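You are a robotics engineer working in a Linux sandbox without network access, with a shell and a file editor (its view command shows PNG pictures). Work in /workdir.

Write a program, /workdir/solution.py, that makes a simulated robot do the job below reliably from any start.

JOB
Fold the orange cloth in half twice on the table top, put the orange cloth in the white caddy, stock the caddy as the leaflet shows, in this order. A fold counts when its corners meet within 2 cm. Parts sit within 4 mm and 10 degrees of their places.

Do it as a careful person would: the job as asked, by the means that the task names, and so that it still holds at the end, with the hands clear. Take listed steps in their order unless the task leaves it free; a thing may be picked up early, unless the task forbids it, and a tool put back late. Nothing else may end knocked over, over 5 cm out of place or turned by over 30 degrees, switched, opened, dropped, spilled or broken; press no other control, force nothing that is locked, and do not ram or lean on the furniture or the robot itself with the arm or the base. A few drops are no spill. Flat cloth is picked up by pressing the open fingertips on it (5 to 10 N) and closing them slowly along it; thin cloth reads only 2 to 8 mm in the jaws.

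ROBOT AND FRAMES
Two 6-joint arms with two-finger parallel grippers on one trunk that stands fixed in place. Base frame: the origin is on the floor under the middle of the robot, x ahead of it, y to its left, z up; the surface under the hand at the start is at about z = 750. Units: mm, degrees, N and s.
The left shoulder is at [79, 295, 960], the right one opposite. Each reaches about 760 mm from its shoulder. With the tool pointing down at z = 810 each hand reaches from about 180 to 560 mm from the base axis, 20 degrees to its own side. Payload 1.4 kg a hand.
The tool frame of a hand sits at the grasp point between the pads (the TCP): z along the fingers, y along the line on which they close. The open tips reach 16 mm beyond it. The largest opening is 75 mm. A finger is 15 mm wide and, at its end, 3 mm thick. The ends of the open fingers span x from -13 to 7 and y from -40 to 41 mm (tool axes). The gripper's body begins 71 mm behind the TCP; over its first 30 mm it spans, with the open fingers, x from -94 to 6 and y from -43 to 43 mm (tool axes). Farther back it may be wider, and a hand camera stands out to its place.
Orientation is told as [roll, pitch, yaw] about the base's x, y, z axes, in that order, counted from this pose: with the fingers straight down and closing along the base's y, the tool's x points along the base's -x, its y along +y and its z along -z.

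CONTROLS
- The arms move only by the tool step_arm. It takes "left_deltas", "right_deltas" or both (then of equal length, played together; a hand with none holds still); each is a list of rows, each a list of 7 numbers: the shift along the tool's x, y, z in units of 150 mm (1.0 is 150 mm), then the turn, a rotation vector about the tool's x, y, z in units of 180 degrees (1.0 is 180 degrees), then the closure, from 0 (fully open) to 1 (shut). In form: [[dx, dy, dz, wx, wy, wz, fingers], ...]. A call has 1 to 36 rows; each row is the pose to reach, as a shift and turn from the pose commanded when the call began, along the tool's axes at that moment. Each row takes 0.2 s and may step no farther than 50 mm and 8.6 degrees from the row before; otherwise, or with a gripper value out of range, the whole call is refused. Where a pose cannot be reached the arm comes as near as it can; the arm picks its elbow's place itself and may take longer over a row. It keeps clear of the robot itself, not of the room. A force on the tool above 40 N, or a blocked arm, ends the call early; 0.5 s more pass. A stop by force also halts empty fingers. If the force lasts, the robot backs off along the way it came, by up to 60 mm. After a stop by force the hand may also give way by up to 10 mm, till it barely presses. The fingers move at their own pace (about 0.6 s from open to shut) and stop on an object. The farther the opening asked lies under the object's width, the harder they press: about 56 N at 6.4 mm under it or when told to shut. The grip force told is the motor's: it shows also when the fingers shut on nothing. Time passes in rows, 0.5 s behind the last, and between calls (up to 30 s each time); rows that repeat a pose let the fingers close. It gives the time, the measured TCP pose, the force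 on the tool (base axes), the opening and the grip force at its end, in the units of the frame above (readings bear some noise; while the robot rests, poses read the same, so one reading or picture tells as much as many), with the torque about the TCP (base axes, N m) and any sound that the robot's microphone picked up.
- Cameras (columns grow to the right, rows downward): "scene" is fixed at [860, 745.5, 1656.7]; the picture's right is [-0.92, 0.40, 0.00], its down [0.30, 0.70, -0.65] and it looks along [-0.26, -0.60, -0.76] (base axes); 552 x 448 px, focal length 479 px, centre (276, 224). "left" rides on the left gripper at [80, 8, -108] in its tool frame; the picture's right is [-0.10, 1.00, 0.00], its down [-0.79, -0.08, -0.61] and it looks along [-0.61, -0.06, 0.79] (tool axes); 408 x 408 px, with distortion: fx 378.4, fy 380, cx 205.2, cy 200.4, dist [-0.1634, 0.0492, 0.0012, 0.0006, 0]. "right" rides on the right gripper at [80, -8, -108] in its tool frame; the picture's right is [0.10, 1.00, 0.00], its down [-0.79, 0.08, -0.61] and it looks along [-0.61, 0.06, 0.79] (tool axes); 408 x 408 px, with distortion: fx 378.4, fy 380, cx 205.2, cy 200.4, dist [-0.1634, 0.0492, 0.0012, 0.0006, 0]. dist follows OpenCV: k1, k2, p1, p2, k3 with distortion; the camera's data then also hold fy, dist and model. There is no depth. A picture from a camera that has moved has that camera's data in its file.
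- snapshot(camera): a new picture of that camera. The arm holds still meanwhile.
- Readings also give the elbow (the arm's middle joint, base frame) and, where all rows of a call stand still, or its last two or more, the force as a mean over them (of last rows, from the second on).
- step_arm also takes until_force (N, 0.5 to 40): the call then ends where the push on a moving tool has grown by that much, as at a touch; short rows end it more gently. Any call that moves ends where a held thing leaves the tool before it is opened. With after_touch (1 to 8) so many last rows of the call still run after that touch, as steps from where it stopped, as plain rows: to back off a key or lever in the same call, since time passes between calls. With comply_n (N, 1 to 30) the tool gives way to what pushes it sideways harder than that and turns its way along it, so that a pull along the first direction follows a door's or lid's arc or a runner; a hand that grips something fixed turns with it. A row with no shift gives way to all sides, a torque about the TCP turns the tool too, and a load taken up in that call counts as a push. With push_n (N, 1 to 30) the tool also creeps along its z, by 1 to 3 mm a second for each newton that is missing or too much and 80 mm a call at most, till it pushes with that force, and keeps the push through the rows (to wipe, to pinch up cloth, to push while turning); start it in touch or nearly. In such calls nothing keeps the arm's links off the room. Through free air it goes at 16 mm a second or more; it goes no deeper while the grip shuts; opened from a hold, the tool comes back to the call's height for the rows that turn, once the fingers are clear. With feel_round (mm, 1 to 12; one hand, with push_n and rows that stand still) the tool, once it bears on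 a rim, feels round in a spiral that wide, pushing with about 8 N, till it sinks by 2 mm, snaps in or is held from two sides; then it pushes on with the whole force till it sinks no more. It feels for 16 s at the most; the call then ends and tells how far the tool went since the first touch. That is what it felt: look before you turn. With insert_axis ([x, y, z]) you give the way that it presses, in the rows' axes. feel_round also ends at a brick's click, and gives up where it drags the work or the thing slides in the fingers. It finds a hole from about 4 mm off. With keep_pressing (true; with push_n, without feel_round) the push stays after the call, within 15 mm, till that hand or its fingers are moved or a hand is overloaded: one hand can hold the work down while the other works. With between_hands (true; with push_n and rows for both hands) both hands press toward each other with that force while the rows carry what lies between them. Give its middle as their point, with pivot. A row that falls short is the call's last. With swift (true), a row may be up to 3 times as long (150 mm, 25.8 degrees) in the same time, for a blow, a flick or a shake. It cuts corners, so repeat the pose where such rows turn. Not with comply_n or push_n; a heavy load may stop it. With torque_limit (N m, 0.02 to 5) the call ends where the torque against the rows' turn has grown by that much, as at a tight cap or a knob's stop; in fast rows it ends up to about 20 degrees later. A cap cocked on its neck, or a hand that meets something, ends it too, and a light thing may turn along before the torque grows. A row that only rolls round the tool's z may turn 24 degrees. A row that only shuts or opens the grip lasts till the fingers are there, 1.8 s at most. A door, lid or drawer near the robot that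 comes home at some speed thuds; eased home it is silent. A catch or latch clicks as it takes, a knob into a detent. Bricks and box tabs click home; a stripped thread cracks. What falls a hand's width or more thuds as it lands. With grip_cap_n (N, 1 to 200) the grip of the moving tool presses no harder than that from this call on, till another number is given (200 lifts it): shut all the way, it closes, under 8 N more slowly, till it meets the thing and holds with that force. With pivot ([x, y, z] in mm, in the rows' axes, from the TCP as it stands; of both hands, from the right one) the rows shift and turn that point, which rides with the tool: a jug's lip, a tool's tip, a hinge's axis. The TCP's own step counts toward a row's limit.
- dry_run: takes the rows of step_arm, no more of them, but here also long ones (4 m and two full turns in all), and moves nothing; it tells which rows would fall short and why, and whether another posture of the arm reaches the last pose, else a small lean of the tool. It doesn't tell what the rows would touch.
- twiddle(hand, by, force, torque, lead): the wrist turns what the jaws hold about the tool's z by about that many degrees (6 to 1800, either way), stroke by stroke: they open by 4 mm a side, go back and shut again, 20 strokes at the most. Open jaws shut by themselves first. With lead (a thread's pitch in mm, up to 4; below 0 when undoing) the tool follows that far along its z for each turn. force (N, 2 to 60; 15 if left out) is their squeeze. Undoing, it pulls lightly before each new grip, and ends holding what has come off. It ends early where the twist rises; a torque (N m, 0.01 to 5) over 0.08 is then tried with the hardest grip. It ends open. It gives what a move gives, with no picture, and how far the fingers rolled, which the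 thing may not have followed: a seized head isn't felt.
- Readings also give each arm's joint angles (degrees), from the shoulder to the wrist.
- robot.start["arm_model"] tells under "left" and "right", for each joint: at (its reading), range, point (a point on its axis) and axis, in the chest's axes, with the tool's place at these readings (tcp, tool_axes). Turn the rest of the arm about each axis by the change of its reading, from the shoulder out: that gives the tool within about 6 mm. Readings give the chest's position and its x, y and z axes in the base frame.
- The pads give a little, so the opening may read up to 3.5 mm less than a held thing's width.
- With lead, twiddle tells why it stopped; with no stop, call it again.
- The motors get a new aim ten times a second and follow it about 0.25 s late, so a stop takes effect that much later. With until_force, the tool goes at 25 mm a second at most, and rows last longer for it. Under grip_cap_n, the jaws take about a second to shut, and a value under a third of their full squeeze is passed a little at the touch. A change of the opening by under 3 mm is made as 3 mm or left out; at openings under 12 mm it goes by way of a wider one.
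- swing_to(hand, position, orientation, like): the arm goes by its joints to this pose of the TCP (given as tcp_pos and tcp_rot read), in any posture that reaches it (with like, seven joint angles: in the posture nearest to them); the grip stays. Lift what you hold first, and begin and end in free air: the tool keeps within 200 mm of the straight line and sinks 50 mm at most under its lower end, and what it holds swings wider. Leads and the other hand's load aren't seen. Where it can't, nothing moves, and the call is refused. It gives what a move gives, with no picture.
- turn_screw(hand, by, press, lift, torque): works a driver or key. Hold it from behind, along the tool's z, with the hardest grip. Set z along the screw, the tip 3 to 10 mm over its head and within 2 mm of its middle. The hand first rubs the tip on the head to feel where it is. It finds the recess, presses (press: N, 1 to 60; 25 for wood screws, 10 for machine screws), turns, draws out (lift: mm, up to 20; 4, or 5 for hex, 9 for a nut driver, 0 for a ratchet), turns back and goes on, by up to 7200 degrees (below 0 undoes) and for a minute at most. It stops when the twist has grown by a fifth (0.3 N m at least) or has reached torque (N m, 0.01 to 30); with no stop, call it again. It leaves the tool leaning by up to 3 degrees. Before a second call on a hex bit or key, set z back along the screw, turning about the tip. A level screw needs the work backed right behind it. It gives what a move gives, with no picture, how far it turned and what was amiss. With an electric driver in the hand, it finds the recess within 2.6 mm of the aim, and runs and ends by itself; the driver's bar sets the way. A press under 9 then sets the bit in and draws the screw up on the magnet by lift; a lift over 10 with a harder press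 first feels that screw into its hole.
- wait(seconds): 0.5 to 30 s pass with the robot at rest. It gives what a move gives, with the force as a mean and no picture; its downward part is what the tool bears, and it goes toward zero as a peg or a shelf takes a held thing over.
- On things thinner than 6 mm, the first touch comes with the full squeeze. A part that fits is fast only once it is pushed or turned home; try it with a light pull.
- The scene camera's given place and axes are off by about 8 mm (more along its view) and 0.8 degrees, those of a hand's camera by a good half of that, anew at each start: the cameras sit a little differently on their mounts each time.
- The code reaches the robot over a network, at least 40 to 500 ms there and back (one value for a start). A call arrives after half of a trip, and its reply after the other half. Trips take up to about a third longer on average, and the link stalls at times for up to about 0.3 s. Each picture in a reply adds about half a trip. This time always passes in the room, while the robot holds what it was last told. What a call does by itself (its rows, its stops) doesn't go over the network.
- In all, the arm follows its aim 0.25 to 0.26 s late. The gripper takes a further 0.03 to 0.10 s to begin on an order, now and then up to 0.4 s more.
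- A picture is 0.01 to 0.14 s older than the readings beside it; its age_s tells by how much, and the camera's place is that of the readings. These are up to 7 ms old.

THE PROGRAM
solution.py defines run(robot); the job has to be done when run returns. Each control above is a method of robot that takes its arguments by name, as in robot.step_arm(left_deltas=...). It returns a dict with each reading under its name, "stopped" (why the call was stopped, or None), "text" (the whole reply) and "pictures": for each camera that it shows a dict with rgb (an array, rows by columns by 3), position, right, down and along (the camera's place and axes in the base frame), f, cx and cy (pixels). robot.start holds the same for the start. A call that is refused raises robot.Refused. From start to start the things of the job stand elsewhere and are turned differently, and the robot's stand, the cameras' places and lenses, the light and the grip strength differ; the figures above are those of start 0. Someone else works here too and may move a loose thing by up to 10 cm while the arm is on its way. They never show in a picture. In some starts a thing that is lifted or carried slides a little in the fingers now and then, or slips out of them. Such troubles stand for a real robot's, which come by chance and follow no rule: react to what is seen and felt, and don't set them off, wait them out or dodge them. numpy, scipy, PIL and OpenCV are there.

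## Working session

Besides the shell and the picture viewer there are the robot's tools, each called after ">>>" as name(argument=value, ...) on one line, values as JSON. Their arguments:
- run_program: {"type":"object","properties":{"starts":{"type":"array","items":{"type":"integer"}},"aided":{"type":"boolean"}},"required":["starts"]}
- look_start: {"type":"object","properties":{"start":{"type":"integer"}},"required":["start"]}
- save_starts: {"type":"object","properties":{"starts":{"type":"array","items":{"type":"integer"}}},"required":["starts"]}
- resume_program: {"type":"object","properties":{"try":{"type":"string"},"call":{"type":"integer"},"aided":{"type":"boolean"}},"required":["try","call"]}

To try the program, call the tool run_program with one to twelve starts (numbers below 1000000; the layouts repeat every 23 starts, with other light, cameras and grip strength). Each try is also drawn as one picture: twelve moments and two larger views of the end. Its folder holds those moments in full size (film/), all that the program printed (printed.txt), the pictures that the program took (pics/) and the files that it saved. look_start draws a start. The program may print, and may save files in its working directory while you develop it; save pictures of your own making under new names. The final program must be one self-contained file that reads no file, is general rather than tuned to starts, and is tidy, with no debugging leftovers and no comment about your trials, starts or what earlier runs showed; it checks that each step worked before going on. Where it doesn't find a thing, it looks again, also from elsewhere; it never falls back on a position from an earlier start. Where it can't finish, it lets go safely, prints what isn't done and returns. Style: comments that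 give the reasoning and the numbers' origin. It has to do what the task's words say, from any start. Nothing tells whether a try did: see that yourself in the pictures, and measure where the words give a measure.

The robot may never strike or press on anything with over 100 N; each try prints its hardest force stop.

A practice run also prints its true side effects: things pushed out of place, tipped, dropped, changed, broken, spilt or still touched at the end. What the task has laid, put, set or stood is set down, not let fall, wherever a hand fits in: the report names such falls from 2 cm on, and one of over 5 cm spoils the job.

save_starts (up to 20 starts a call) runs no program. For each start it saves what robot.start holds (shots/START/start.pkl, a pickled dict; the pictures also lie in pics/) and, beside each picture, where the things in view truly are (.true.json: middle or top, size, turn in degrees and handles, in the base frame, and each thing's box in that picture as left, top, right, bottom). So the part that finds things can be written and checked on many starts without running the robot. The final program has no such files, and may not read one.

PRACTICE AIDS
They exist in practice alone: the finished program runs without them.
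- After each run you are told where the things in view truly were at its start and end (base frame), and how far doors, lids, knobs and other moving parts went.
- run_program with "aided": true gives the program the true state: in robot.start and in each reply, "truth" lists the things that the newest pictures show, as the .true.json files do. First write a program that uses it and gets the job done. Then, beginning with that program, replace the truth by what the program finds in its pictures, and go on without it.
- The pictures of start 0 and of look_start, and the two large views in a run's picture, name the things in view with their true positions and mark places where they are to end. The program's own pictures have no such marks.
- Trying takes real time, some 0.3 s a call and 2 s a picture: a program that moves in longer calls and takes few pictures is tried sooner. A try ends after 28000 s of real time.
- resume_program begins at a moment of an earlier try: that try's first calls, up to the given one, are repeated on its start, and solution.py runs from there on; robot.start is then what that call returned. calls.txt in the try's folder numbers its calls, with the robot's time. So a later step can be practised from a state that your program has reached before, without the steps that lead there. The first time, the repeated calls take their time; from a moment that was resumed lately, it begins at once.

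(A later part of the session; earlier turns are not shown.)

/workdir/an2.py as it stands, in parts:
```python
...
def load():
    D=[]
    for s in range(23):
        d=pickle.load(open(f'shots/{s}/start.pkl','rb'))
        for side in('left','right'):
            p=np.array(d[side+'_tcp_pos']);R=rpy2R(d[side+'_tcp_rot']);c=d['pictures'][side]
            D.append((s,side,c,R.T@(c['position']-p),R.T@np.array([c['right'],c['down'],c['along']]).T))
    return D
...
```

```bash
cd /workdir && cat src/40* src/50*
```

```text
# ------------------------------------------------------------------ the caddy

# Measured in its pictures. Origin: on the table under the tray's middle; y points to the holes.
CADDY_HALF, TRAY_BACK, BLOCK_FRONT, BLOCK_BACK = 125.0, -97.0, 98.0, 154.0
TRAY_FLOOR, TRAY_RIM, BLOCK_TOP, WALL = 4.0, 22.0, 36.0, 4.5
HOLE_X, HOLE_Y, CHAMFER = (-95.7, -46.7, 4.2, 60.1, 104.0), 126.2, 2.6
HOLE_RADII = (15.8, 18.4, 18.4, 6.2, 6.7)


def flat_pose(spot):
    """The pose of something that stands on the table at spot = (x, y, yaw)."""
    return at_height(spot, TABLE_Z), turn(spot[2] * Z)


def caddy_boxes(pose):
    """The block with the holes and the tray's three other walls."""
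    across, along = (-CADDY_HALF, CADDY_HALF), (TRAY_BACK, BLOCK_FRONT)
    return [box(pose, across, (BLOCK_FRONT - WALL, BLOCK_BACK), (0, BLOCK_TOP)),
            box(pose, across, (TRAY_BACK, TRAY_BACK + WALL), (0, TRAY_RIM)),
            *[box(pose, (x, x + WALL), along, (0, TRAY_RIM)) for x in (-CADDY_HALF, CADDY_HALF - WALL)]]


def caddy_edges(eye):
    """Points on the caddy's outline and in its holes as seen from `eye`, with their tangents. The
    white side is always on the same hand of the tangent."""
    points, outward = [], []

    def ridge(a, b, face1, face2, rounding, n):
        p = np.linspace(a, b, n) - rounding * (face1 + face2)
        d1, d2 = (eye - p) @ face1, (eye - p) @ face2
        normal = unit(abs(d2)[:, None] * face1 + abs(d1)[:, None] * face2)
        outline = (d1 * d2 < 0) & (np.minimum(abs(d1), abs(d2)) > 6)    # just one face is seen
        points.append((p + rounding * normal)[outline])
        outward.append(normal[outline])

    for z_tray, z_block, face, rounding in ((0, 0, -Z, 3.5), (TRAY_RIM, BLOCK_TOP, Z, 1.8)):
        for s in (-1, 1):
            x = s * CADDY_HALF
            ridge((x, TRAY_BACK + 14, z_tray), (x, BLOCK_FRONT - 30, z_tray), s * X, face, rounding, 14)
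            ridge((x, BLOCK_FRONT + 6, z_block), (x, BLOCK_BACK - 4, z_block), s * X, face, 0, 5)
        ridge((14 - CADDY_HALF, TRAY_BACK, z_tray), (CADDY_HALF - 14, TRAY_BACK, z_tray), -Y, face, rounding, 20)
        ridge((4 - CADDY_HALF, BLOCK_BACK, z_block), (CADDY_HALF - 4, BLOCK_BACK, z_block), Y, face, 0, 20)
    for s in (-1, 1):
        ridge((s * CADDY_HALF, BLOCK_BACK, 4), (s * CADDY_HALF, BLOCK_BACK, BLOCK_TOP - 4), s * X, Y, 0, 3)
    for x, radius in zip(HOLE_X, HOLE_RADII):
        middle = vec(x, HOLE_Y, BLOCK_TOP)
        out = toward(np.arange(0, 360, 18 if radius > 10 else 36))
        rims = [(radius, -CHAMFER), (radius + CHAMFER, 0)]
        for (r, z), (other_r, other_z) in (rims, rims[::-1]):    # each rim counts where it is seen inside the other
            p = middle + r * out + z * Z
            sight = eye - p
            seen = norm((p + sight * ((other_z - z) / sight[:, 2:]) - middle)[:, :2]) < other_r
            normal = unit(np.cross(np.cross(Z, out), sight))
            points.append(p[seen])
            outward.append((-np.sign((normal * out).sum(1))[:, None] * normal)[seen])
    points = np.vstack(points)
    return points, unit(np.cross(np.vstack(outward), points - eye))


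def spot_caddy(view):
    """A rough (x, y, yaw) of the caddy from a white square with holes in the picture, and its score."""
    cell = 6.0
    xs, ys = np.arange(0, 1200, cell), np.arange(-900, 1000, cell)
    spots = view.project(np.stack([*np.meshgrid(xs, ys), np.full((len(ys), len(xs)), TABLE_Z + TRAY_RIM)], -1))
    seen = view.shows(spots)
    white = pick(cv2.GaussianBlur(view.tone.min(2), (0, 0), 1.0), spots)
    dark, bright = np.percentile(view.tone.min(2)[view.clear > 0], (30, 97))
    plan = (np.clip(3 * (white - dark) / (bright - dark) - 1.3, -1, 1) * seen).astype(np.float32)
    half = 40
    around = np.stack(np.meshgrid(*[np.arange(-half, half + 1) * cell] * 2), -1)
    best = (0.0, None)
    for yaw in np.arange(0, 360, 6.0):
        x, y = np.moveaxis(around @ turn(yaw * Z)[:2, :2], -1, 0)
        beyond = np.maximum(abs(x) - CADDY_HALF, np.maximum(TRAY_BACK - y, y - BLOCK_BACK))
        hole = np.min([np.hypot(x - hx, y - HOLE_Y) - r for hx, r in zip(HOLE_X, HOLE_RADII)], 0) < 0
        parts = [(beyond < -3) & ~hole, (beyond > 9) & (beyond < 33), hole]
        mask = sum(weight * part / part.sum() for weight, part in zip((0.45, -0.45, -0.1), parts))
        _, score, _, (i, j) = cv2.minMaxLoc(cv2.filter2D(plan, -1, mask.astype(np.float32), borderType=cv2.BORDER_CONSTANT))
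        if score > best[0]:
            best = score, vec(xs[i], ys[j], yaw)
    return best


def sight_caddy(view, eye, search):
    """The camera's pose in the caddy's frame from the caddy's edges, starting from the guess `eye`
    that may be off by `search` pixels. Returns it with its information matrix, or None."""
    white = view.tone.min(2)
    if search > 6:
        du, dv = [slope * view.clear for slope in slopes(white, 2.5)]
        shifts = grid(*[range(-search, search + 1, 3)] * 2)
        points, tangents = caddy_edges(eye[0])
        best = (-np.inf, eye)
        for roll in np.linspace(-1, 1, 7) * search / 10:
            for nearer in np.linspace(-1, 1, 3) * search / 4:
                guess = compose(eye, (nearer * Z, turn(roll * Z)))
                spots, steps = view.across(points, tangents, guess)
                near = norm(spots - view.centre) < 300
                tried = spots[near] + shifts[:, None]
                score = np.clip(pick(du, tried) * steps[near, 0] + pick(dv, tried) * steps[near, 1], -0.1, 0.5).sum(1)
                if score.max() > best[0]:
                    u, v = np.degrees(shifts[score.argmax()] / view.focal)
                    best = score.max(), (guess[0], guess[1] @ turn(vec(v, -u, 0)))
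        eye = best[1]
    image = cv2.GaussianBlur(white, (0, 0), 0.9)
    for reach in (8, 5, 3, 2):
        points, tangents = caddy_edges(eye[0])
        spots, steps = view.across(points, tangents, eye)
        found, weight = view.edges(image, spots, steps, reach, lambda d: d / 0.6)
        x, miss, information = robust_fit(lambda x: ((view.project(points, nudged(eye, x)) - found) * steps).sum(1) * weight,
                                          np.zeros(6), reach / 5, (np.zeros(6), np.r_[[10] * 3, [3] * 3]))
        eye = nudged(eye, x)
    good = (weight > 0.4) & (abs(miss) < 0.7)
    if good.sum() < max(35, 0.45 * view.shows(spots).sum()):
        return None
    return eye, information / 0.5 ** 2    # an edge is found to half a pixel



# ------------------------------------------------------------------ knowing where the hands are

def warmth(view):
    """High on wood and on the cloth, about zero on the floor and on all that is grey."""
    return view.tone[..., 0] - view.tone[..., 2]


def redness(view):
    return cv2.GaussianBlur(view.tone[..., 0] - view.tone[..., 1], (0, 0), 0.8)


def orange(view):
    """1 where the picture has the cloth's colour. On wood, red exceeds green by a third as much."""
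    return (redness(view) > 1.2 + 0.11 * view.tone[..., 0]).astype(np.float32)


def sight_edge(view, frame, search, slant):
    """Two spots in the picture on the table's near edge, which may lie `search` mm and `slant` degrees
    off the x axis of `frame`; or None. Beyond the edge nothing is as brown as the wood."""
    view = copy.copy(view)
    view.clear = view.clear * (1 - cv2.dilate(orange(view), np.ones((9, 9))))
    along = np.arange(-400, 900, 5.0)
    along = along[view.shows(view.project(carried(frame, np.outer(along, X)))) | (search > 30)]
    if len(along) < 8:
        return None
    middle = (view.on_level(view.centre, TABLE_Z)[0] - frame[0]) @ frame[1][:, 0]
    lines = grid(np.arange(-search, search + 1, 1.5), np.arange(-slant, slant + 0.1, 1.0))
    inward = lines[:, :1] + np.tan(np.radians(lines[:, 1:])) * (along - middle)
    points = carried(frame, along[:, None] * X + inward[..., None] * Y)
    brown = cv2.GaussianBlur(np.clip(warmth(view), 0.3, 1.8), (0, 0), 1.0)
    inside, outside = [view.project(points + side * 2.5 * frame[1][:, 1]) for side in (1, -1)]
    contrast = (pick(brown, inside) - pick(brown, outside)) * view.shows(inside) * view.shows(outside)
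    points = points[contrast.sum(1).argmax()]
    spots, steps = view.across(points, np.broadcast_to(frame[1][:, 0], points.shape))
    found, weight = view.edges(brown, spots, -steps * -1, 4, lambda d: d / 0.25)
    good = weight > 0.5
    if good.sum() < 8:
        return None
    flat = view.on_level(found[good], TABLE_Z)[:, :2]
    line = cv2.fitLine(flat.astype(np.float32), cv2.DIST_HUBER, 0.5, 0.01, 0.001)[:, 0]
    off, on = (flat - line[2:]) @ vec(-line[1], line[0]), (flat - line[2:]) @ line[:2]
    on = on[abs(off) < 1.2]
    if len(on) < max(8, 0.5 * view.shows(spots).sum()):
        return None
    return view.project(np.array([at_height(line[2:] + s * line[:2], TABLE_Z) for s in np.percentile(on, (15, 85))]))


class Survey:
    """A Kalman filter over the flaws of both arms, the table's near edge and the caddy, each of the two
    as (x, y, yaw). The caddy stands level and its shape is known, so a picture of it tells where that
    camera truly is; a picture of the edge tells it across the edge."""

    EDGE, CADDY = slice(-6, -3), slice(-3, None)

    def __init__(self, robot):
        self.robot = robot
        self.arms = {side: Arm(robot, side) for side in TURRET}
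        self.room = Room(self.arms)
        self.stated = {side: stated_mount(robot, side) for side in TURRET}
        self.mounts = dict(self.stated)
        n = len(FLAW_SIZES)
        self.slices = {"left": slice(0, n), "right": slice(n, 2 * n)}
        self.x = np.zeros(2 * n + 6)
        self.cov = np.diag(np.r_[FLAW_SIZES, FLAW_SIZES, np.ones(6)] ** 2)

    @property
    def caddy(self):
        return flat_pose(self.x[self.CADDY])

    def guess(self, which, spot, cov):
        """Forgets where the caddy or the edge was."""
        self.x[which] = spot
        self.cov[which], self.cov[:, which] = 0, 0
        self.cov[which, which] = cov
        self.publish()

    def publish(self):
        for side, arm in self.arms.items():
            arm.flaws = self.x[self.slices[side]].copy()
        if self.room.frame is not None:
            self.room.frame = flat_pose(self.x[self.EDGE])
            self.room.boxes["table"] = [box(self.room.frame, (-900, 900), (0, 900), (-100, 0))]
            self.room.boxes["caddy"] = caddy_boxes(self.caddy)

    def camera(self, view, x):
        return compose(flawed(view.side, view.q, x[self.slices[view.side]]), self.mounts[view.side])

    def update(self, view):
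        """Brings a view's pose up to what is now known."""
        view.pose = self.camera(view, self.x)
        hide_hand(view, self.mounts[view.side], view.gap)
        return view

    def picture(self, arm):
        view = View(self.robot.snapshot(camera=arm.side)["pictures"][arm.side])
        # The wrist creeps on after a move. The picture's stated pose tells where it is now.
        place, axes = compose(view.pose, relative(self.stated[arm.side], (np.zeros(3), np.eye(3))))
        arm.reading = place, Rotation.from_matrix(axes).as_matrix()
        view.side, view.q, view.gap = arm.side, arm.q - BACKLASH * arm.lead, arm.gap
        return self.update(view)

    def fuse(self, view, misses, noise, limit):
        """Kalman step, unless the surprise (chi squared) is over `limit`. Returns whether it was made."""
        x = self.x
        for _ in range(2):
            miss, slope = jacobian(misses, x)
            surprise = miss + slope @ (self.x - x)
            spread = np.linalg.inv(slope @ self.cov @ slope.T + noise)
            gain = self.cov @ slope.T @ spread
            x = self.x - gain @ surprise
        if surprise @ spread @ surprise > limit:
            return False
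        self.x, self.cov = x, self.cov - gain @ slope @ self.cov
        self.publish()
        self.update(view)
        return True

    def see_caddy(self, view, search):
        def expected(x):
            return relative(flat_pose(x[self.CADDY]), self.camera(view, x))

        def misses(x):
            place, axes = expected(x)
            return np.r_[place - eye[0], turn_of(axes @ eye[1].T)]

        sighting = sight_caddy(self.update(view), expected(self.x), search)
        if sighting is None:
            return False
        eye, information = sighting
        # What the model of the flaws leaves unexplained: about 0.7 mm and 0.1 degrees.
        return self.fuse(view, misses, np.linalg.inv(information) + np.diag(np.repeat([0.7, 0.1], 3) ** 2), 80)

    def see_edge(self, view, search=15, slant=3):
        def misses(x):
            """How far the two spots' rays meet the table off the edge."""
            place, axes = relative(flat_pose(x[self.EDGE]), self.camera(view, x))
            turned = rays @ axes.T
            return place[1] - place[2] * turned[:, 1] / turned[:, 2]

        spots = sight_edge(self.update(view), self.room.frame, search, slant)
        if spots is None:
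            return False
        rays = view.rays(spots) @ view.pose[1]
        return self.fuse(view, misses, np.eye(2) * 0.5 ** 2 + 0.8 ** 2, 40)

    def vantage(self, arm, points, distance, earlier=(), but=()):
        """A pose from which the camera has the points in sight from about that far and steeply, and
        from another side than in the `earlier` views. None if there is none."""
        target, mount = points.mean(0), self.mounts[arm.side]
        turns = grid(range(-45, 46, 15), range(-35, 66, 10), range(-100, 101, 20), (1, 1.2, 1.5, 1.9, 2.4))
        axes = tool(arm.bearing(target) + turns[:, 0], turns[:, 1], turns[:, 2])
        poses = placed(target, axes, mount[0] + SIGHT * distance * turns[:, 3:])
        q, sight = arm.joints(poses), axes @ SIGHT
        lens = View(self.robot.start["pictures"][arm.side])
        hide_hand(lens, mount, FULL_GAP)
        lens.clear = cv2.erode(lens.clear, np.ones((25, 25)), borderValue=0)
        hidden = ~lens.shows(lens.project((points - poses[0][:, None]) @ axes, mount))
        cost = 6 * hidden.mean(1) + 2 * np.log(turns[:, 3]) + 3 * (1 + sight[:, 2]) + abs(q - arm.q).max(1) / 120
        cost += 1000 * (joint_room(q).min(1) < 6)
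        for view in earlier:
            cost += 2 * np.exp(-(norm(sight - unit(target - view.pose[0])) / 0.35) ** 2)
            cost += np.exp(-((q[:, 5] - view.q[5]) / 40) ** 2) * (view.side == arm.side)
        for name, balls in self.room.things.items():
            if name not in but:    # things that stand in the line of sight
                offsets = balls[:, :3] - target
                before = -sight @ offsets.T
                cost += 2 * ((before > 0) & (norm(offsets) ** 2 - before ** 2 < (balls[:, 3] + 15) ** 2)).any(1)
        best = np.argsort(cost)[:400]
        strain = self.room.strain(arm, chosen(poses, best), FULL_GAP, (self.room.other(arm).side,), margin=25)
        index = (cost[best] + strain).argmin()
        return chosen(poses, best[index]) if strain[index] < 10 and cost[best[index]] < 1000 else None

    def look(self, arm, points, distance, **options):
        pose = self.vantage(arm, points, distance, **options)
        if pose is None:
            raise Trouble(f"the {arm.side} hand finds no place to look from")
        self.room.travel(arm, pose, opening=FULL_GAP)
        return self.picture(arm)

    def caddy_corners(self):
        return carried(self.caddy, grid((-110, 110), (-80, 140), [TRAY_RIM]))

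    def search_views(self):
        """The scene camera's pictures, then each hand's from high up, all across the table."""
        yield View(self.robot.start["pictures"]["scene"])
        yield View(self.robot.snapshot(camera="scene")["pictures"]["scene"])
        for side, bearings in (("left", (-10, 35, -50)), ("right", (10, -35))):
            for bearing in bearings:
                spot = at_height(TURRET[side] + 590 * toward(bearing), TABLE_Z)
                yield self.look(self.arms[side], spot[None], 520)

    def calibrate(self, arm):
        """Looks at the caddy from three sides. Returns whether it was recognised in two of them."""
        views = []
        for _ in range(3):
            views.append(self.look(arm, self.caddy_corners(), 320, earlier=views))
        self.mounts[arm.side] = true_mount(views, self.stated[arm.side])
        known = self.x.copy(), self.cov.copy()
        seen = [self.see_caddy(view, 48) for view in views]
        if sum(seen) >= 2:
            return views
        self.x, self.cov = known
        self.publish()
        return None

    def begin(self):
        """Finds the caddy and the table's edge, and with them the errors of both arms."""
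        for side, arm in self.arms.items():
            arm.swing(PARKED[side])
        for view in self.search_views():
            score, spot = spot_caddy(view)
            if score > 0.55:
                self.guess(self.CADDY, spot, np.diag(vec(40, 40, 10) ** 2))
                near, far = sorted(self.arms.values(), key=lambda arm: norm(TURRET[arm.side][:2] - spot[:2]))
                if self.calibrate(near):
                    break
        else:
            raise Trouble("the caddy was not found")
        # The tray faces the robot, so the edge runs before it, roughly along its front.
        axes = self.caddy[1]
        self.room.frame = self.caddy
        self.guess(self.EDGE, np.r_[carried(self.caddy, (TRAY_BACK - 70) * Y)[:2], self.x[-1]],
                   axes @ np.diag(vec(0.01, 80, 15) ** 2) @ axes.T)
        views = []
        for x in (260, 150, -150):
            views.append(self.look(near, self.room.at(vec(x - 120, x + 120, x), vec(0, 0, 170)), 380))
            if self.see_edge(views[-1], 100, 20):
                break
        else:
            raise Trouble("the table's edge was not found")
        self.room.park(near)
        if not (self.calibrate(far) or self.calibrate(far)):
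            raise Trouble(f"the {far.side} camera does not recognise the caddy")
        return views
```

```bash
cd /workdir && for f in exp/dbg.py exp/common.py exp/c2.py mk.sh fake.py tmp/stands.py show.py; do echo "#### $f"; cat $f; done
```

```text
#### exp/dbg.py
import pickle, os, time, sys
np.set_printoptions(suppress=True,precision=1,linewidth=200)
EXTRA={}; LOG=[]; JL=[]; _F=open('log.txt','w')
def log(*a): print(*a,file=_F,flush=True)
_drive=drive
def drive(paths,free=True,**o):
    qb={a:a.q for a in paths}; s=_drive(paths,free,**o)
    for a in paths: JL.append(dict(side=a.side,qb=qb[a],q=a.q,qc=inverse(a.side,a.command),lead=a.lead,F=a.force,T=a.reply[a.side+'_wrist_torque'],free=free and not s,qt=a.joints(paths[a][-1])))
    for a,p in paths.items():
        log('go',a.side[0],p[-1][0],'e',a.pose[0]-p[-1][0],turn_of(a.pose[1]@p[-1][1].T),'F',a.force,'gap',a.gap,'t',a.reply['time_s'],s or '', extra(a.reply))
    return s
def extra(r): return ' '.join(l for l in r['text'].split('\n') if not l.startswith(('left_','right_','chest','time_s','stopped','truth','left joints','right joints')))[:300]
class Loc:
    def __init__(s,robot):
        for t in robot.start['truth']:
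            if t['name']=='white caddy' and 'top' in t: s.A=turn(t['yaw']*Z); s.o=vec(*t['top'][:2],0); s.yaw=t['yaw']
    def __call__(s,x,y,z): return s.o+s.A@vec(x,y,z)
    def inv(s,p): return (np.array(p,float)-s.o)@s.A
def find(r,name):
    for t in r.get('truth',[]):
        if t['name']==name: return t
def snap(arm,cam=None):
    cam=cam or arm.side; r=arm.robot.snapshot(camera=cam); LOG.append((cam,dict(r),dict(arm.reply,lead=getattr(arm,'lead',None),pose=arm.pose,**{k:f() for k,f in EXTRA.items()}))); return r
def save(): pickle.dump(LOG,open('log.pkl','wb')); pickle.dump(JL,open('joints.pkl','wb'))
def lookpose(target,az,dist,tilt=0,roll=0):
    R=tool(az,tilt,roll); d=R@np.array([-.42,0,.907]); return np.array(target)-d*dist-R@np.array([80,0,-108]),R
#### exp/common.py
TIP=FINGERTIPS
def tip(a): return a.pose[0]+a.pose[1]@TIP
HOME={s:(vec(230,470*k,1000),tool(20*k,20)) for s,k in(('left',1),('right',-1))}
SIGHT=unit(vec(-.42,0,.907))
def looks(a,target,dist,tilt=0,da=0,roll=0,low=880):
    best=None
    for t in np.arange(-20,66,5.):
        for d in dist*np.array([1,1.15,1.3,1.5,1.8,2.1]):
            R=tool(a.bearing(target)+da,t,roll); p=target-R@(SIGHT*d+vec(80,0,-108))
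            cost=abs(t-tilt)+(d/dist-1)*40
            if (best is None or cost<best[0]) and p[2]>low and a.room((p,R))>5: best=(cost,(p,R))
def trav(a,p,**k): return a.move(*a.arc(a.pose,p),**k)
START=int(os.getcwd().split('start')[-1]) if 'start' in os.getcwd() else int(os.environ.get('K',0))
class Exp:
    def __init__(s,robot):
        s.robot=robot; S=s.S=Survey(robot); s.A=S.arms; s.L,s.R=S.arms['left'],S.arms['right']; s.T=Loc(robot); log(os.getcwd())
        S.guess_caddy(vec(*s.T.o[:2],s.T.yaw))
        c=find(robot.start,'orange cloth'); s.key=tuple(int(x) for x in c['centre'][:2])
        C0=s.T.inv(c['own_corners']); d=C0-C0.mean(0); s.idx=[int(np.argmax(d[:,0]*a+d[:,1]*b)) for a,b in((-1,-1),(1,-1),(1,1),(-1,1))]
        for k,a in s.A.items(): a.swing(HOME[k])
        for k,a in s.A.items():
            V=[]
            for dist,tilt,da,roll in((330,10,-15,25),(330,30,20,-30),(300,20,0,30)):
                p=looks(a,s.W(40,30,760),dist,tilt,da,roll,900)
                if p is None: continue
                trav(a,p); V.append(S.picture(a))
            S.mounts[k]=true_mount(V,S.mounts[k]); log('cal',k,[(S.add(v,48),round(S.surprise)) for v in V]); trav(a,HOME[k])
        log('caddy',S.x[-3:]-np.r_[s.T.o[:2],s.T.yaw]); s.ex,s.ey=S.caddy[1].T[:2]
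        s.things=Room(); s.things.frame=(s.W(0,-170,750),S.caddy[1]); EXTRA.update(frame=lambda:s.things.frame,mounts=lambda:dict(S.mounts)); s.at=s.things.at; s.loc=s.things.local
        s.things.things=np.array([(*s.W(*s.T.inv([*t['centre'][:2],0])[:2],z),19) for t in robot.start['truth'] if t['name'] in('sealed blue spray','small refill bottle','small water bottle','orange funnel','neck brush') for z in np.linspace(765,max(765,2*t['centre'][2]-756-15),4)])
    def W(s,x,y,z): c=s.S.caddy; return at_height(c[0]+c[1]@vec(x,y,0),z)
    def inv(s,p): c=s.S.caddy; return (p-at_height(c[0],0))@c[1]
    def state(s,tag,a=None):
        r=snap(a or s.L,'scene'); c=find(r,'orange cloth')
        if c is None: c=find(snap(a or s.L),'orange cloth')
        C=s.T.inv(c['own_corners'])[s.idx]
        t=(tag,C.round().astype(int).tolist(),c['top_z'],c['lies_open'],[round(norm(C[i]-C[j])) for i,j in((0,3),(1,2),(0,1),(2,3),(0,2),(1,3))]); log(*t)
        s.C=C
        if tag[0]=='F': print(tag,*t[2:],end=' | ')
        return [s.W(*c[:2],750) for c in C]
    def facing(s,a,p,closing):
        az=heading(closing)+90; return tool(az if abs(wrap(az-a.bearing(p)))<90 else az+180)
    def way(s,G,pts,speed,gap=5,firm=(1,1,1)):
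        """G: arm->axes, pts: list of {arm:point}"""
        like={a:a.pose for a in G}; P={a:[] for a in G}
        for pt in pts:
            like,c=contrive({a:(pt[a],G[a],gap) for a in G},s.things,firmness=firm,like=like)
            log(' way',round(c,1),[(turn_of(G[a].T@like[a][1]).round(),round(a.room(like[a]))) for a in G])
            for a in G: P[a].append(like[a])
        return glide(P,speed,False)
    def pinch(s,W,gap,N=10,z=751.5,step=4):
        """W: arm->(point,axes)"""
        P,c=contrive({a:(at_height(p,z),R,gap) for a,(p,R) in W.items()},s.things,firmness=(12,.6,4),spare=10); log('pinch',c,[turn_of(W[a][1].T@P[a][1]) for a in W])
        G={a:P[a][1] for a in W}
        up=contrive({a:(at_height(p,885),G[a],gap) for a,(p,R) in W.items()},s.things)[0]
        for a in W: trav(a,up[a],opening=gap)
        s.way(G,[{a:at_height(W[a][0],z+h) for a in W} for h in(80,35)],120,gap)
        glide({a:[placed(at_height(W[a][0],z+10),G[a])] for a in W},40); f0={a:a.force for a in W}
        glide({a:[P[a],a.leaning(P[a],TIP,-7*Z)] for a in W},30,False)
        for a in W: log('touch',a.force-f0[a],s.inv(tip(a))-s.inv(at_height(W[a][0],z)))
        def press(): glide({a:[a.leaning((at_height(P[a][0],a.pose[0][2]),G[a]),TIP,-N*Z)] for a in W},60,False)
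        press()
        for a in W: log('press',a.force-f0[a],s.inv(tip(a))-s.inv(at_height(W[a][0],z))); snap(a)
        for k in range(4):
            st=grip({a:[*np.linspace(a.opening,min(10,a.opening),int(max(b.opening for b in W)/step)-1)[1:],0,0] for a in W})
            log('shut',[(a.gap,a.force[2],s.inv(tip(a))-s.inv(at_height(W[a][0],z))) for a in W],(st or '')[:60])
            if not st: break
            press()
        print([a.gap for a in W],end=' ')
        return G
    def view(s,a,tg,d=330):
        trav(a,looks(a,tg,d,-10),opening=75); a.rest(); snap(a)
#### exp/c2.py
class C2(Cl):
    def spath(s,t,over=20):
        sn=np.sin(np.radians(t)); z0=-min(22,75*sn-8)
        return [(y,z,float(np.clip((9-z)/sn,9,75))) for y,z in((-over-14,z0),(-11,z0),(-9,-8),(-4,1),(-2,4))]
    def pads(s,a,x,a0,sides=(1,-1),t0=40):
        out=[]
        for sg in sides:
            for t in(25,30,35,40,45):
                for an in range(-40,41,10):
                    pad=(t,an,sg); out.append((strain(a,[s.low(x,*w,pad) for w in s.spath(t)[::2]],60,s.things)+((t-t0)/20)**2+((an-a0)/40)**2,pad))
        return sorted(out)
    def scoop(s,a,x,pad,over=20):
        R=s.pad(*pad); log('scoop',a.side,x,pad); P=s.spath(pad[0],over)
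        trav(a,contrive({a:(s.at(x,-15,100),R,60)},s.things)[0][a],opening=P[0][2]); dy=0
        for k in range(3):
            low=lambda y,z,g: s.low(x,y+dy,z,g,pad)
            a.move(low(P[0][0],20,P[0][2]),speed=120,opening=P[0][2]); a.rest(); snap(a)
            a.move(low(*P[0]),low(*P[1]),speed=50)
            for y,z,g in P[2:]: a.move(low(y,z,g),speed=40,opening=g)
            grip({a:[0,0]}); a.rest(); snap(a)
            log('scooped',a.gap,s.lt(a)); print('s',pad[0],a.gap,end=' ')
            if a.gap<18: break
            grip({a:[50,50]}); dy-=5
        assert 1<a.gap<18
    def drag(s,a,p,d,N=4,top=2):
        at=s.at; R=tool(a.bearing(at(*p)),10)
        P=contrive({a:(at(p[0],p[1],top),R,0)},s.things,spare=10)[0][a]; R=P[1]
        trav(a,contrive({a:(at(p[0],p[1],110),R,0)},s.things)[0][a],opening=0)
        a.move(placed(at(p[0],p[1],top+38),R),placed(at(p[0],p[1],top+12),R),speed=100); f0=a.force
        a.move(P,a.leaning(P,TIP,-N*Z),speed=30,free=False); p0=s.lt(a); more=0*X
        for k in range(3):
            Q=placed(at(*(p0+d+more)[:2],top),R); a.move(a.leaning(Q,TIP,-N*Z),speed=40,free=False); e=at_height(p0+d-s.lt(a),0); log('dragged',p0-p,e,a.force-f0)
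            if norm(e)<3: break
            more=more+e*.8
        e=s.lt(a); a.move(placed(at(e[0],e[1],top+16),R),placed(at(e[0],e[1],90),R),speed=80)
        return p0,e-p0
    def test(s,tag,p,d,N,top=8):
        C0=s.C; p0,done=s.drag(s.L,at_height(p,0),d,N,top); C=s.inspect(tag,280)
        log('TEST',tag,N,'finger',p0.round(),done.round(),'moves',(C-C0).round().astype(int).tolist()); return C
    def bring(s,over=18):
        C=s.inspect('start',280,d=380)
        for k in range(6):
            e=vec(over-hang(C[0]),over-hang(C[1])); i=int(abs(e).argmax())
            if abs(e).max()<6: break
            u=unit(at_height(C[1]-C[0],0)); p=C[i]+u*(30,-30)[i]; p[1]=max(12+max(e[i],0),p[1]+20)
            s.drag(s.L,at_height(p,0),-Y*e[i]); C=s.inspect('dragged',280,d=380)
        print('d',k,end=' '); return C
    def fold1(s,over=18,tm=30,free=205,tl=None):
        E=s; L,Rt,at=E.L,E.R,E.at; C=s.bring(); NL,NR=C[:2]
        pads={L:E.pads(L,NL[0]+22,15)[0],Rt:E.pads(Rt,NR[0]-22,-15)[0]}; log(list(pads.values())); pads={a:p[1] for a,p in pads.items()}
        o={}; trav(L,HOME['left'])
        for a,i,dx in((Rt,1,-22),(L,0,22)):
            E.scoop(a,C[i][0]+dx,pads[a]); c0=C[i]; C=E.st('scooped'); o[a]=C[i]-E.lt(a); log('in hand',o[a],c0[0]-E.lt(a)[0],hang(c0))
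        span=245-o[Rt][0]+o[L][0]-2; xr=max(E.lt(Rt)[0]-15,362); xs={L:xr-span,Rt:xr}; Rs={a:E.pad(tl or pads[a][0],*pads[a][1:]) for a in pads}; Rm={a:E.pad(tm,*pads[a][1:]) for a in pads}
        def go(prof,speed,R): return s.go([{a:(vec(xs[a],*f(a)),R[a]) for a in xs} for f in prof],speed)
        far={a:np.sqrt((230-norm(o[a][1:]))**2-85**2)-over for a in xs}
        s.go([{a:(E.lt(a)+vec(0,-10,40),Rm[a]) for a in xs}],60)
        for k in range(3):
            go([lambda a:(-45,235),lambda a:(-45,110)],110,Rm); s.st('hang')
            go([lambda a:(30,100),lambda a:(far[a],85)],90,Rm); s.st('swept'); log('hands',[E.lt(a) for a in xs],list(far.values()))
            go([lambda a:(118-over,95),lambda a:(73-over,82),lambda a:(38-over,52)],70,Rs); C=s.st('back')
            for a in xs: a.rest(); snap(a)
            h={L:hang(C[3]),Rt:hang(C[2])}; print('o',[round(x) for x in h.values()],end=' ')
            if max(abs(x-over) for x in h.values())<9: break
            for a in xs: far[a]+=np.clip(h[a]-over,-35,35)*.8
        dx=(C[3][0]+C[2][0]-(xs[L]+o[L][0]+xs[Rt]+o[Rt][0]))/2
        end={a:vec(xs[a]+dx,norm(o[a][1:])-h[a],9) for a in xs}
        s.go([{a:(end[a]+vec(0,y,z),Rs[a]) for a in Rs} for y,z in((4,16),(0,0))],50); s.st('laid'); log('hands',[E.lt(a) for a in xs])
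        for a in Rs: a.rest(); snap(a)
        E.letgo(pads); trav(Rt,HOME['right'])
        return E.inspect('F1',xr-100,2)
    def letgo(s,pads,g=20):
        P={a:a.pose for a in pads}
        for a in pads: a.opening=g
        for y,z in((-8,3),(-32,8),(-40,50)): s.go([{a:(s.loc(P[a][0]+P[a][1]@TIP)+vec(0,y,z),P[a][1]) for a in pads}],40,g)
        for a in pads: a.rest(); snap(a)
def hang(c): return -c[1] if c[1]>-3 else np.hypot(c[1],min(c[2]-3,0))
#### mk.sh
#!/bin/bash
# mk.sh exp/file.py : solution = all modules + debug helpers + experiment
cat src/[1-5]*.py exp/dbg.py exp/common.py exp/cl.py exp/c2.py $1 > solution.py
#### fake.py
# kinematic stand-in for the robot, to catch plain bugs before a run
import pickle,sys,json,os,numpy as np
os.makedirs('/workdir/tmp/fk',exist_ok=True); os.chdir('/workdir/tmp/fk')
G={}; exec(open('/workdir/tmp/sol.py').read(),G)
class R:
    class Refused(Exception): pass
    def __init__(s,n):
        s.start=pickle.load(open(f'/workdir/shots/{n}/start.pkl','rb')); s.start['truth']=json.load(open(f'/workdir/shots/{n}/pics/000_scene.true.json'))['things']
        s.c={h:(np.array(s.start[h+'_tcp_pos']),G['from_rpy'](s.start[h+'_tcp_rot'])) for h in('left','right')}; s.t=0
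    def rep(s):
        r=dict(s.start); r['stopped']=None; r['text']=''; r['time_s']=round(s.t,1)
        for h,(p,A) in s.c.items(): r[h+'_tcp_pos']=p.tolist(); r[h+'_tcp_rot']=G['to_rpy'](A).tolist()
        return r
    def step_arm(s,**k):
        for h in s.c:
            if h+'_deltas' in k:
                d=np.array(k[h+'_deltas']); assert len(d)<=36; p,A=s.c[h]; s.c[h]=(p+A@d[-1,:3]*150,A@G['turn'](d[-1,3:6]*180))
        s.t+=len(d)*.2+.7; return s.rep()
    def swing_to(s,hand,position,orientation): s.c[hand]=(np.array(position),G['from_rpy'](orientation)); s.t+=2.5; return s.rep()
    def snapshot(s,camera): return s.rep()
    def wait(s,seconds): return s.rep()
G["Survey"].add=lambda s,v,k:setattr(s,"surprise",0)
for n in sys.argv[1:]: r=R(int(n)); G['run'](r); print('time',r.t)
#### tmp/stands.py
import sys,json,glob; sys.path.insert(0,'/workdir/tmp')
from lib import *
np.set_printoptions(suppress=True,precision=1,linewidth=200)
ST={'A':(723,281,-135),'B':(723,210,-135),'C':(723,139,-135),'D':None,'E':None,'F':None,'G':(513,210,-90),'H':(463,610,-90)}
def truth(k):
    out={}
    for f in glob.glob(f'/workdir/shots/{k}/pics/*.true.json'):
        j=json.load(open(f)); j=j if isinstance(j,list) else j.get('things',j)
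        for t in j: out.setdefault(t['name']+('_top' if 'top' in t else ''),t)
    return out
for n,k in(('D',4),('E',5),('F',16)):
    t=truth(k)['white caddy_top']; ST[n]=(*t['top'][:2],t['yaw'])
def room(n):
    r=Room(); A=turn(ST[n][2]*Z); r.frame=(at_height(ST[n],750)-170*A[:,1],A); return r
class FA(Arm):
    def __init__(s,side): s.side=side; s.flaws=np.zeros(18)
AR={k:FA(k) for k in TURRET}
def pad(r,t,a,sg):
    n=vec(0,np.cos(np.radians(t)),np.sin(np.radians(t))); d=np.cos(np.radians(a))*vec(0,n[2],-n[1])+np.sin(np.radians(a))*X
    return r.frame[1]@np.c_[np.cross(sg*n,d),sg*n,d]
def low(r,x,y,z,g,p): return placed(r.at(x,y,z),pad(r,*p),FINGERTIPS-p[2]*g/2*Y)
#### show.py
import pickle,sys
from mont import *
# show.py run cols scale i,j,k [run i,j,k ...]
cols,scale=int(sys.argv[1]),float(sys.argv[2]); ims=[];lb=[]
for run,idx in zip(sys.argv[3::2],sys.argv[4::2]):
    L=pickle.load(open(f'runs/{run}/log.pkl','rb'))
    for i in map(int,idx.split(',')):
        im=L[i][1]['pictures'][L[i][0]]['rgb'][:,:,::-1]
        ims.append(im[:330] if L[i][0]!='scene' else im[60:390,100:508]); lb.append(f'{run[4:]}:{i}{L[i][0][0]}')
mont(ims,'tmp/a.png',cols,scale,lb)
```

```bash
cd /workdir && for f in exp/cl.py exp/e14.py; do echo "#### $f"; cat $f; done; ls runs | tail -20; ls shots/0 shots/0/pics; python -c "
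import json;d=json.load(open('shots/4/pics/000_scene.true.json'));print(json.dumps(d)[:3500])"
```

```text
#### exp/cl.py
class Cl(Exp):
    def st(s,tag,show=False):
        r=snap(s.L,'scene'); c=find(r,'orange cloth')
        if c is None: c=find(snap(s.L),'orange cloth')
        C=s.T.inv(c['own_corners'])[s.idx]-vec(0,-170,750); s.C=C
        d=[round(norm(C[i]-C[j])) for i,j in((0,3),(1,2),(0,1),(2,3),(0,2),(1,3))]
        log('STATE',tag,len(LOG)-1,C.round().astype(int).tolist(),c['top_z'],d)
        if show: print(tag,d[:show],end=' | ')
        return C
    def pad(s,t,a,sg):
        n=vec(0,np.cos(np.radians(t)),np.sin(np.radians(t))); d=np.cos(np.radians(a))*vec(0,n[2],-n[1])+np.sin(np.radians(a))*X
        return s.things.frame[1]@np.c_[np.cross(sg*n,d),sg*n,d]
    def go(s,pts,speed,gap=5,firm=(1,1,1)):
        """pts: list of {arm:(local point,axes)}"""
        like={a:a.pose for a in pts[0]}; P={a:[] for a in pts[0]}
        for pt in pts:
            like,c=contrive({a:(s.at(*p),R,gap) for a,(p,R) in pt.items()},s.things,firmness=firm,like=like)
            log(' way',round(c,1),[(turn_of(pt[a][1].T@like[a][1]).round(),round(a.room(like[a]))) for a in pt])
            for a in pt: P[a].append(like[a])
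        return glide(P,speed,False)
    def lt(s,a): return s.loc(tip(a))
    def drag(s,a,p,d,N=4):
        at=s.at; R=tool(a.bearing(at(*p)),10)
        P=contrive({a:(at(p[0],p[1],2),R,0)},s.things,spare=10)[0][a]; R=P[1]
        trav(a,contrive({a:(at(p[0],p[1],110),R,0)},s.things)[0][a],opening=0)
        a.move(placed(at(p[0],p[1],40),R),placed(at(p[0],p[1],14),R),speed=100); f0=a.force
        a.move(P,a.leaning(P,TIP,-N*Z),speed=30,free=False); p0=s.lt(a); more=0*X
        for k in range(3):
            Q=placed(at(*(p0+d+more)[:2],2),R); a.move(a.leaning(Q,TIP,-N*Z),speed=40,free=False); e=at_height(p0+d-s.lt(a),0); log('dragged',p0-p,e,a.force-f0)
            if norm(e)<3: break
            more=more+e*.8
        e=s.lt(a); a.move(placed(at(e[0],e[1],18),R),placed(at(e[0],e[1],90),R),speed=80)
    def low(s,x,y,z,g,pad): return placed(s.at(x,y,z),s.pad(*pad),TIP-pad[2]*g/2*Y)
    def pads(s,a,x,a0,sides=(1,-1),t0=55):
        out=[]
        for sg in sides:
            for t in(35,40,45,50,55,60):
                for an in range(-30 if sg>0 else -60,61 if sg>0 else 31,10):
                    pad=(t,an,sg); out.append((strain(a,[s.low(x,y,z,g,pad) for y,z,g in((-45,-30,60),(-11,-16,46),(-2,1,8))],40,s.things)+((t-t0)/20)**2+((an-a0)/40)**2,pad))
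        return sorted(out)
    def scoop(s,a,x,pad):
        R=s.pad(*pad); log('scoop',a.side,x,pad)
        trav(a,contrive({a:(s.at(x,-60,100),R,60)},s.things)[0][a],opening=66); dy=0
        for k in range(3):
            low=lambda y,z,g: s.low(x,y+dy,z,g,pad)
            a.move(low(-45,-30,66),speed=120,opening=66); a.rest(); snap(a)
            a.move(low(-28,-32,66),low(-12,-30,66),speed=60)
            for y,z,g in((-10,-16,44),(-5,-5,22),(-2,1,9)): a.move(low(y,z,g),speed=40,opening=g)
            grip({a:[0,0]}); snap(a)
            log('scooped',a.gap,s.lt(a)); print('s',a.gap,end=' ')
            if a.gap<18: break
            grip({a:[50,50]}); dy-=5
        assert 1<a.gap<18
    def letgo(s,pads,g=20):
        P={a:a.pose for a in pads}; up={a:pads[a][2]*P[a][1][:,1] for a in pads}
        for a in pads: a.opening=g
        glide({a:[P[a],P[a]] for a in pads},50,False)
        for y,z in((-32,-6),(-55,25)): s.go([{a:(s.loc(P[a][0]+P[a][1]@TIP)+vec(0,y,z),P[a][1]) for a in pads}],50,g)
        for a in pads: a.rest(); snap(a)
    def inspect(s,tag,x,n=0,a=None,d=300):
        a=a or s.L; s.view(a,s.at(x,30,0),d); return s.st(tag,n)
    def fold1(s,over=20,tm=35,free=205):
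        E=s; L,Rt,at=E.L,E.R,E.at
        C=E.inspect('start',280,d=380)
        for k in range(5):
            NL,NR,FR,FL=C; e=vec(over-hang(NL),over-hang(NR)); log('need',e)
            if abs(e).max()<6: break
            u=unit(at_height(NR-NL,0)); v=np.cross(Z,u); w=np.clip(.5+.9*(e[1]-e[0])/max(abs(e).max(),1)*np.sign(e.sum()),.15,.85)
            d=e[0]+w*(e[1]-e[0]); p=NL+u*w*245+v*(over+14); p[1]=max(p[1],14); E.drag(L,at_height(p,0),-Y*d); C=E.inspect('dragged',280,d=380)
        print('d',k,end=' ')
        pads={L:E.pads(L,NL[0]+22,10)[0],Rt:E.pads(Rt,NR[0]-22,-10)[0]}; log(list(pads.values())); pads={a:p[1] for a,p in pads.items()}
        o={}; trav(L,HOME['left'])
        for a,i,dx in((Rt,1,-22),(L,0,22)):
            E.scoop(a,C[i][0]+dx,pads[a]); c0=C[i]; C=E.st('scooped'); o[a]=C[i]-E.lt(a); log('in hand',o[a],c0[0]-E.lt(a)[0],hang(c0))
        span=245-o[Rt][0]+o[L][0]-2; xr=max(E.lt(Rt)[0]-15,362); xs={L:xr-span,Rt:xr}; Rs={a:E.pad(*pads[a]) for a in pads}; Rm={a:E.pad(tm,*pads[a][1:]) for a in pads}
        def go(prof,speed,R): return s.go([{a:(vec(xs[a],*f(a)),R[a]) for a in xs} for f in prof],speed)
        far={a:np.sqrt(free**2-85**2)-over for a in xs}
        s.go([{a:(E.lt(a)+vec(0,-10,40),Rs[a]) for a in xs}],60)
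        for k in range(3):
            go([lambda a:(-45,200),lambda a:(-45,110)],110,Rm); s.st('hang')
            go([lambda a:(30,100),lambda a:(far[a],85)],90,Rm); s.st('swept')
            go([lambda a:(100,95),lambda a:(55,82),lambda a:(20,52)],70,Rs); C=s.st('back')
            for a in xs: a.rest(); snap(a)
            h={L:hang(C[3]),Rt:hang(C[2])}; print('o',[round(x) for x in h.values()],end=' ')
            if max(abs(x-over) for x in h.values())<7: break
            for a in xs: far[a]+=np.clip(h[a]-over,-35,35)*.9
        dx=(C[3][0]+C[2][0]-(xs[L]+o[L][0]+xs[Rt]+o[Rt][0]))/2
        end={a:vec(xs[a]+dx,norm(o[a][1:])-h[a],7) for a in xs}
        s.go([{a:(end[a]+vec(0,y,z),Rs[a]) for a in Rs} for y,z in((4,16),(0,0))],50); s.st('laid')
        for a in Rs: snap(a)
        E.letgo(pads); trav(Rt,HOME['right'])
        return E.inspect('F1',xr-100,2)
    def fold2(s,C,h=100,ym=15,d=24):
        E=s; NL,NR,FR,FL=C; ends={1:(NR+FR)/2,-1:(NL+FL)/2}; opts=[]
        for a in(E.L,E.R):
            for sg in(1,-1):
                c0,p0=E.pads(a,ends[sg][0]-sg*d,-10*sg,(sg,))[0]; c1,p1=E.pads(a,ends[-sg][0]+sg*d,-p0[1],(-sg,))[0]
                opts.append((c0+c1+(sg>0)*.5,a.side,sg,p0,p1))
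        log(sorted(opts)); _,side,sg,q0,q1=min(opts); a=E.A[side]; a is E.R and trav(E.L,HOME['left']); print(side[0],sg,end=' ')
        i,j=((1,2),(0,3))[::sg]; E.scoop(a,ends[sg][0]-sg*d,q0); C=E.st('scooped'); o=(C[i[0]]+C[i[1]])/2-E.lt(a); log('in hand',o,ends[sg][0]-E.lt(a)[0],hang(ends[sg]))
        B=(C[j[0]]+C[j[1]])/2; p0=E.lt(a); p1=vec(B[0]+o[0],norm(o[1:])-hang(B),12); pts=[]
        for k in np.linspace(0,1,9)[1:]:
            w=np.sin(np.pi*k); p=p0+(p1-p0)*(.5-.5*np.cos(np.pi*k))+vec(0,ym*w,h*w); t=q0[0]+(q1[0]-q0[0])*k
            pts.append({a:(p,E.pad(t+(75-t)*w,q0[1]+(q1[1]-q0[1])*k,sg)@turn(-sg*180*k*Z))})
        E.go(pts[:4],70); E.st('mid'); E.go(pts[4:],70); E.st('laid'); snap(a); E.letgo({a:q1},24)
        if a is E.R: trav(a,HOME['right'])
        return E.inspect('F2',B[0]+sg*50,6,d=240),sg
    def transfer(s,C,sg,d=30,tr=35):
        E=s; c=C.mean(0); x=c[0]+sg*d; a=E.L; _,pad=E.pads(a,x,0)[0]; E.scoop(a,x,pad); E.st('scooped'); R=E.pad(*pad); xt=75 if sg<0 else 10
        E.go([{a:(vec(*p),R)} for p in((x,0,30),(x,10,130),(xt,150,130))],120); E.st('carried')
        R=E.pad(45,*pad[1:]); E.go([{a:(vec(*p),R)} for p in((xt,160,90),(xt,145,50),(xt,120,14))],60); E.st('laid'); snap(a)
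        R=E.pad(tr,*pad[1:]); pad=(tr,*pad[1:]); a.move(s.low(xt,118,8,20,pad),opening=20,speed=40,free=False); E.st('open')
        E.go([{a:(vec(*p),R)} for p in((xt,108,22),(xt,98,50),(xt,90,110))],50,20)
        s.view(a,s.at(xt+sg*30,140,0),240); return s.st('F3',6)
def hang(c): return -c[1] if c[1]>-3 else np.hypot(c[1],min(c[2]-3,0))*(1+.25*min(1,abs(min(c[2]-3,0))/40)*(abs(c[1])>8))
#### exp/e14.py
def run(robot):
  try:
    over,tl,N={8:(18,None,2),31:(-15,12,4),54:(-15,25,8),77:(18,None,5),0:(-15,12,2),21:(18,None,8),17:(-15,12,5)}[START]
    E=C2(robot); C=E.fold1(over,tl=tl); m=C.mean(0)
    if over>0: C=E.test('crease+y',vec(m[0],max(m[1],-18)+95,0),Y*33,N)
    C=E.test('left corner -y',C[0]+vec(18,18,0),-Y*12,N)
    C=E.test('right corner -x',C[1]+vec(-18,18,0),-X*12,N)
    C=E.test('right corner +y',C[1]+vec(-18,18,0),Y*12,N)
    C=E.test('left crease -y',C[0]+vec(30,95,0),-Y*25,N)
    C=E.test('right mid -y',C[1]+vec(-30,50,0),-Y*25,N)
  except (AssertionError,Trouble) as e: print('stop',e)
  finally: save()
018_start17
018_start19
018_start21
018_start3
018_start8
018_start9
019_start17
019_start6
020_start0
020_start17
020_start21
020_start3
020_start8
021_start0
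021_start17
021_start21
021_start31
021_start54
021_start77
021_start8
shots/0:
pics
start.pkl

shots/0/pics:
000_left.json
000_left.png
000_left.true.json
000_right.json
000_right.png
000_right.true.json
000_scene.json
000_scene.png
000_scene.true.json
{"time_s": 0.0, "things": [{"name": "orange cloth", "centre": [479.0, -25.0, 754.0], "corners": [[639.0, -36.0, 753.0], [483.0, 149.0, 754.0], [305.0, -25.0, 753.0], [487.0, -190.0, 753.0]], "top_z": 776.0, "own_corners": [[483.0, 149.0, 754.0], [305.0, -25.0, 753.0], [487.0, -190.0, 753.0], [639.0, -36.0, 753.0]], "lies_open": 0.97, "box": [244, 208, 373, 303]}, {"name": "white caddy", "top": [688.0, 175.0, 754.0], "size": [240.0, 186.0], "yaw": -135.0}, {"name": "sealed blue spray", "centre": [271.0, -231.0, 814.0], "size": [31.0, 31.0, 116.0], "yaw": -171.0, "tilt": 0, "foot_top_z": [756.0, 871.0], "box": [362, 163, 375, 191]}, {"name": "small refill bottle", "centre": [380.0, -70.0, 771.0], "size": [36.0, 36.0, 89.0], "yaw": 67.0, "tilt": 88, "foot_top_z": [751.0, 791.0], "box": [328, 216, 355, 242]}, {"name": "small water bottle", "centre": [293.0, -160.0, 800.0], "size": [36.0, 36.0, 89.0], "yaw": -35.0, "tilt": 0, "foot_top_z": [756.0, 845.0], "box": [359, 183, 374, 214]}, {"name": "orange funnel", "centre": [374.0, -209.0, 787.0], "size": [46.0, 46.0, 62.0], "yaw": -44.0, "tilt": 0, "foot_top_z": [756.0, 818.0], "box": [327, 179, 343, 194]}, {"name": "neck brush", "centre": [328.0, -256.0, 812.0], "size": [13.0, 13.0, 113.0], "yaw": -44.0, "tilt": 0, "foot_top_z": [756.0, 869.0], "box": [344, 157, 352, 183]}, {"name": "kit board", "centre": [308.0, -184.0, 769.0], "size": [120.0, 200.0, 38.0], "yaw": -134.0, "tilt": 0, "foot_top_z": [750.0, 788.0], "box": [317, 176, 399, 232]}, {"name": "wiping cloth", "centre": [394.0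, -378.0, 760.0], "corners": [[512.0, -354.0, 753.0], [387.0, -297.0, 763.0], [262.0, -370.0, 767.0], [435.0, -470.0, 763.0]], "top_z": 785.0, "own_corners": [[404.0, -325.0, 753.0], [512.0, -354.0, 753.0], [445.0, -422.0, 760.0], [262.0, -370.0, 767.0]], "lies_open": 0.65, "box": [281, 150, 360, 183]}, {"name": "sponge", "centre": [545.0, -205.0, 766.0], "corners": [[566.0, -155.0, 753.0], [491.0, -204.0, 753.0], [523.0, -254.0, 753.0], [598.0, -206.0, 779.0]], "top_z": 782.0, "box": [255, 187, 294, 218]}, {"name": "small funnel", "centre": [629.0, -113.0, 784.0], "size": [60.0, 60.0, 68.0], "yaw": -45.0, "tilt": 180, "foot_top_z": [750.0, 817.0], "box": [235, 210, 258, 238]}, {"name": "black spray button", "centre": [705.0, -207.0, 863.0], "handles": [[705.0, -207.0, 872.0]], "moves": "slides", "axis": [0.0, 0.0, -1.0], "now": -0.0, "shut_open": [0.0, 6.0], "box": [212, 173, 218, 181]}, {"name": "label", "centre": [599.0, -369.0, 751.0], "size": [42.0, 26.0, 0.0], "yaw": -45.0, "tilt": 0, "foot_top_z": [751.0, 751.0], "box": [245, 169, 260, 178]}, {"name": "sprayer", "centre": [705.0, -207.0, 806.0], "size": [22.0, 22.0, 95.0], "yaw": -5.0, "tilt": 0, "foot_top_z": [759.0, 853.0], "box": [211, 180, 220, 192]}, {"name": "label", "centre": [623.0, -344.0, 751.0], "size": [42.0, 26.0, 0.0], "yaw": -45.0, "tilt": 0, "foot_top_z": [751.0, 751.0], "box": [238, 174, 253, 183]}]}
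```

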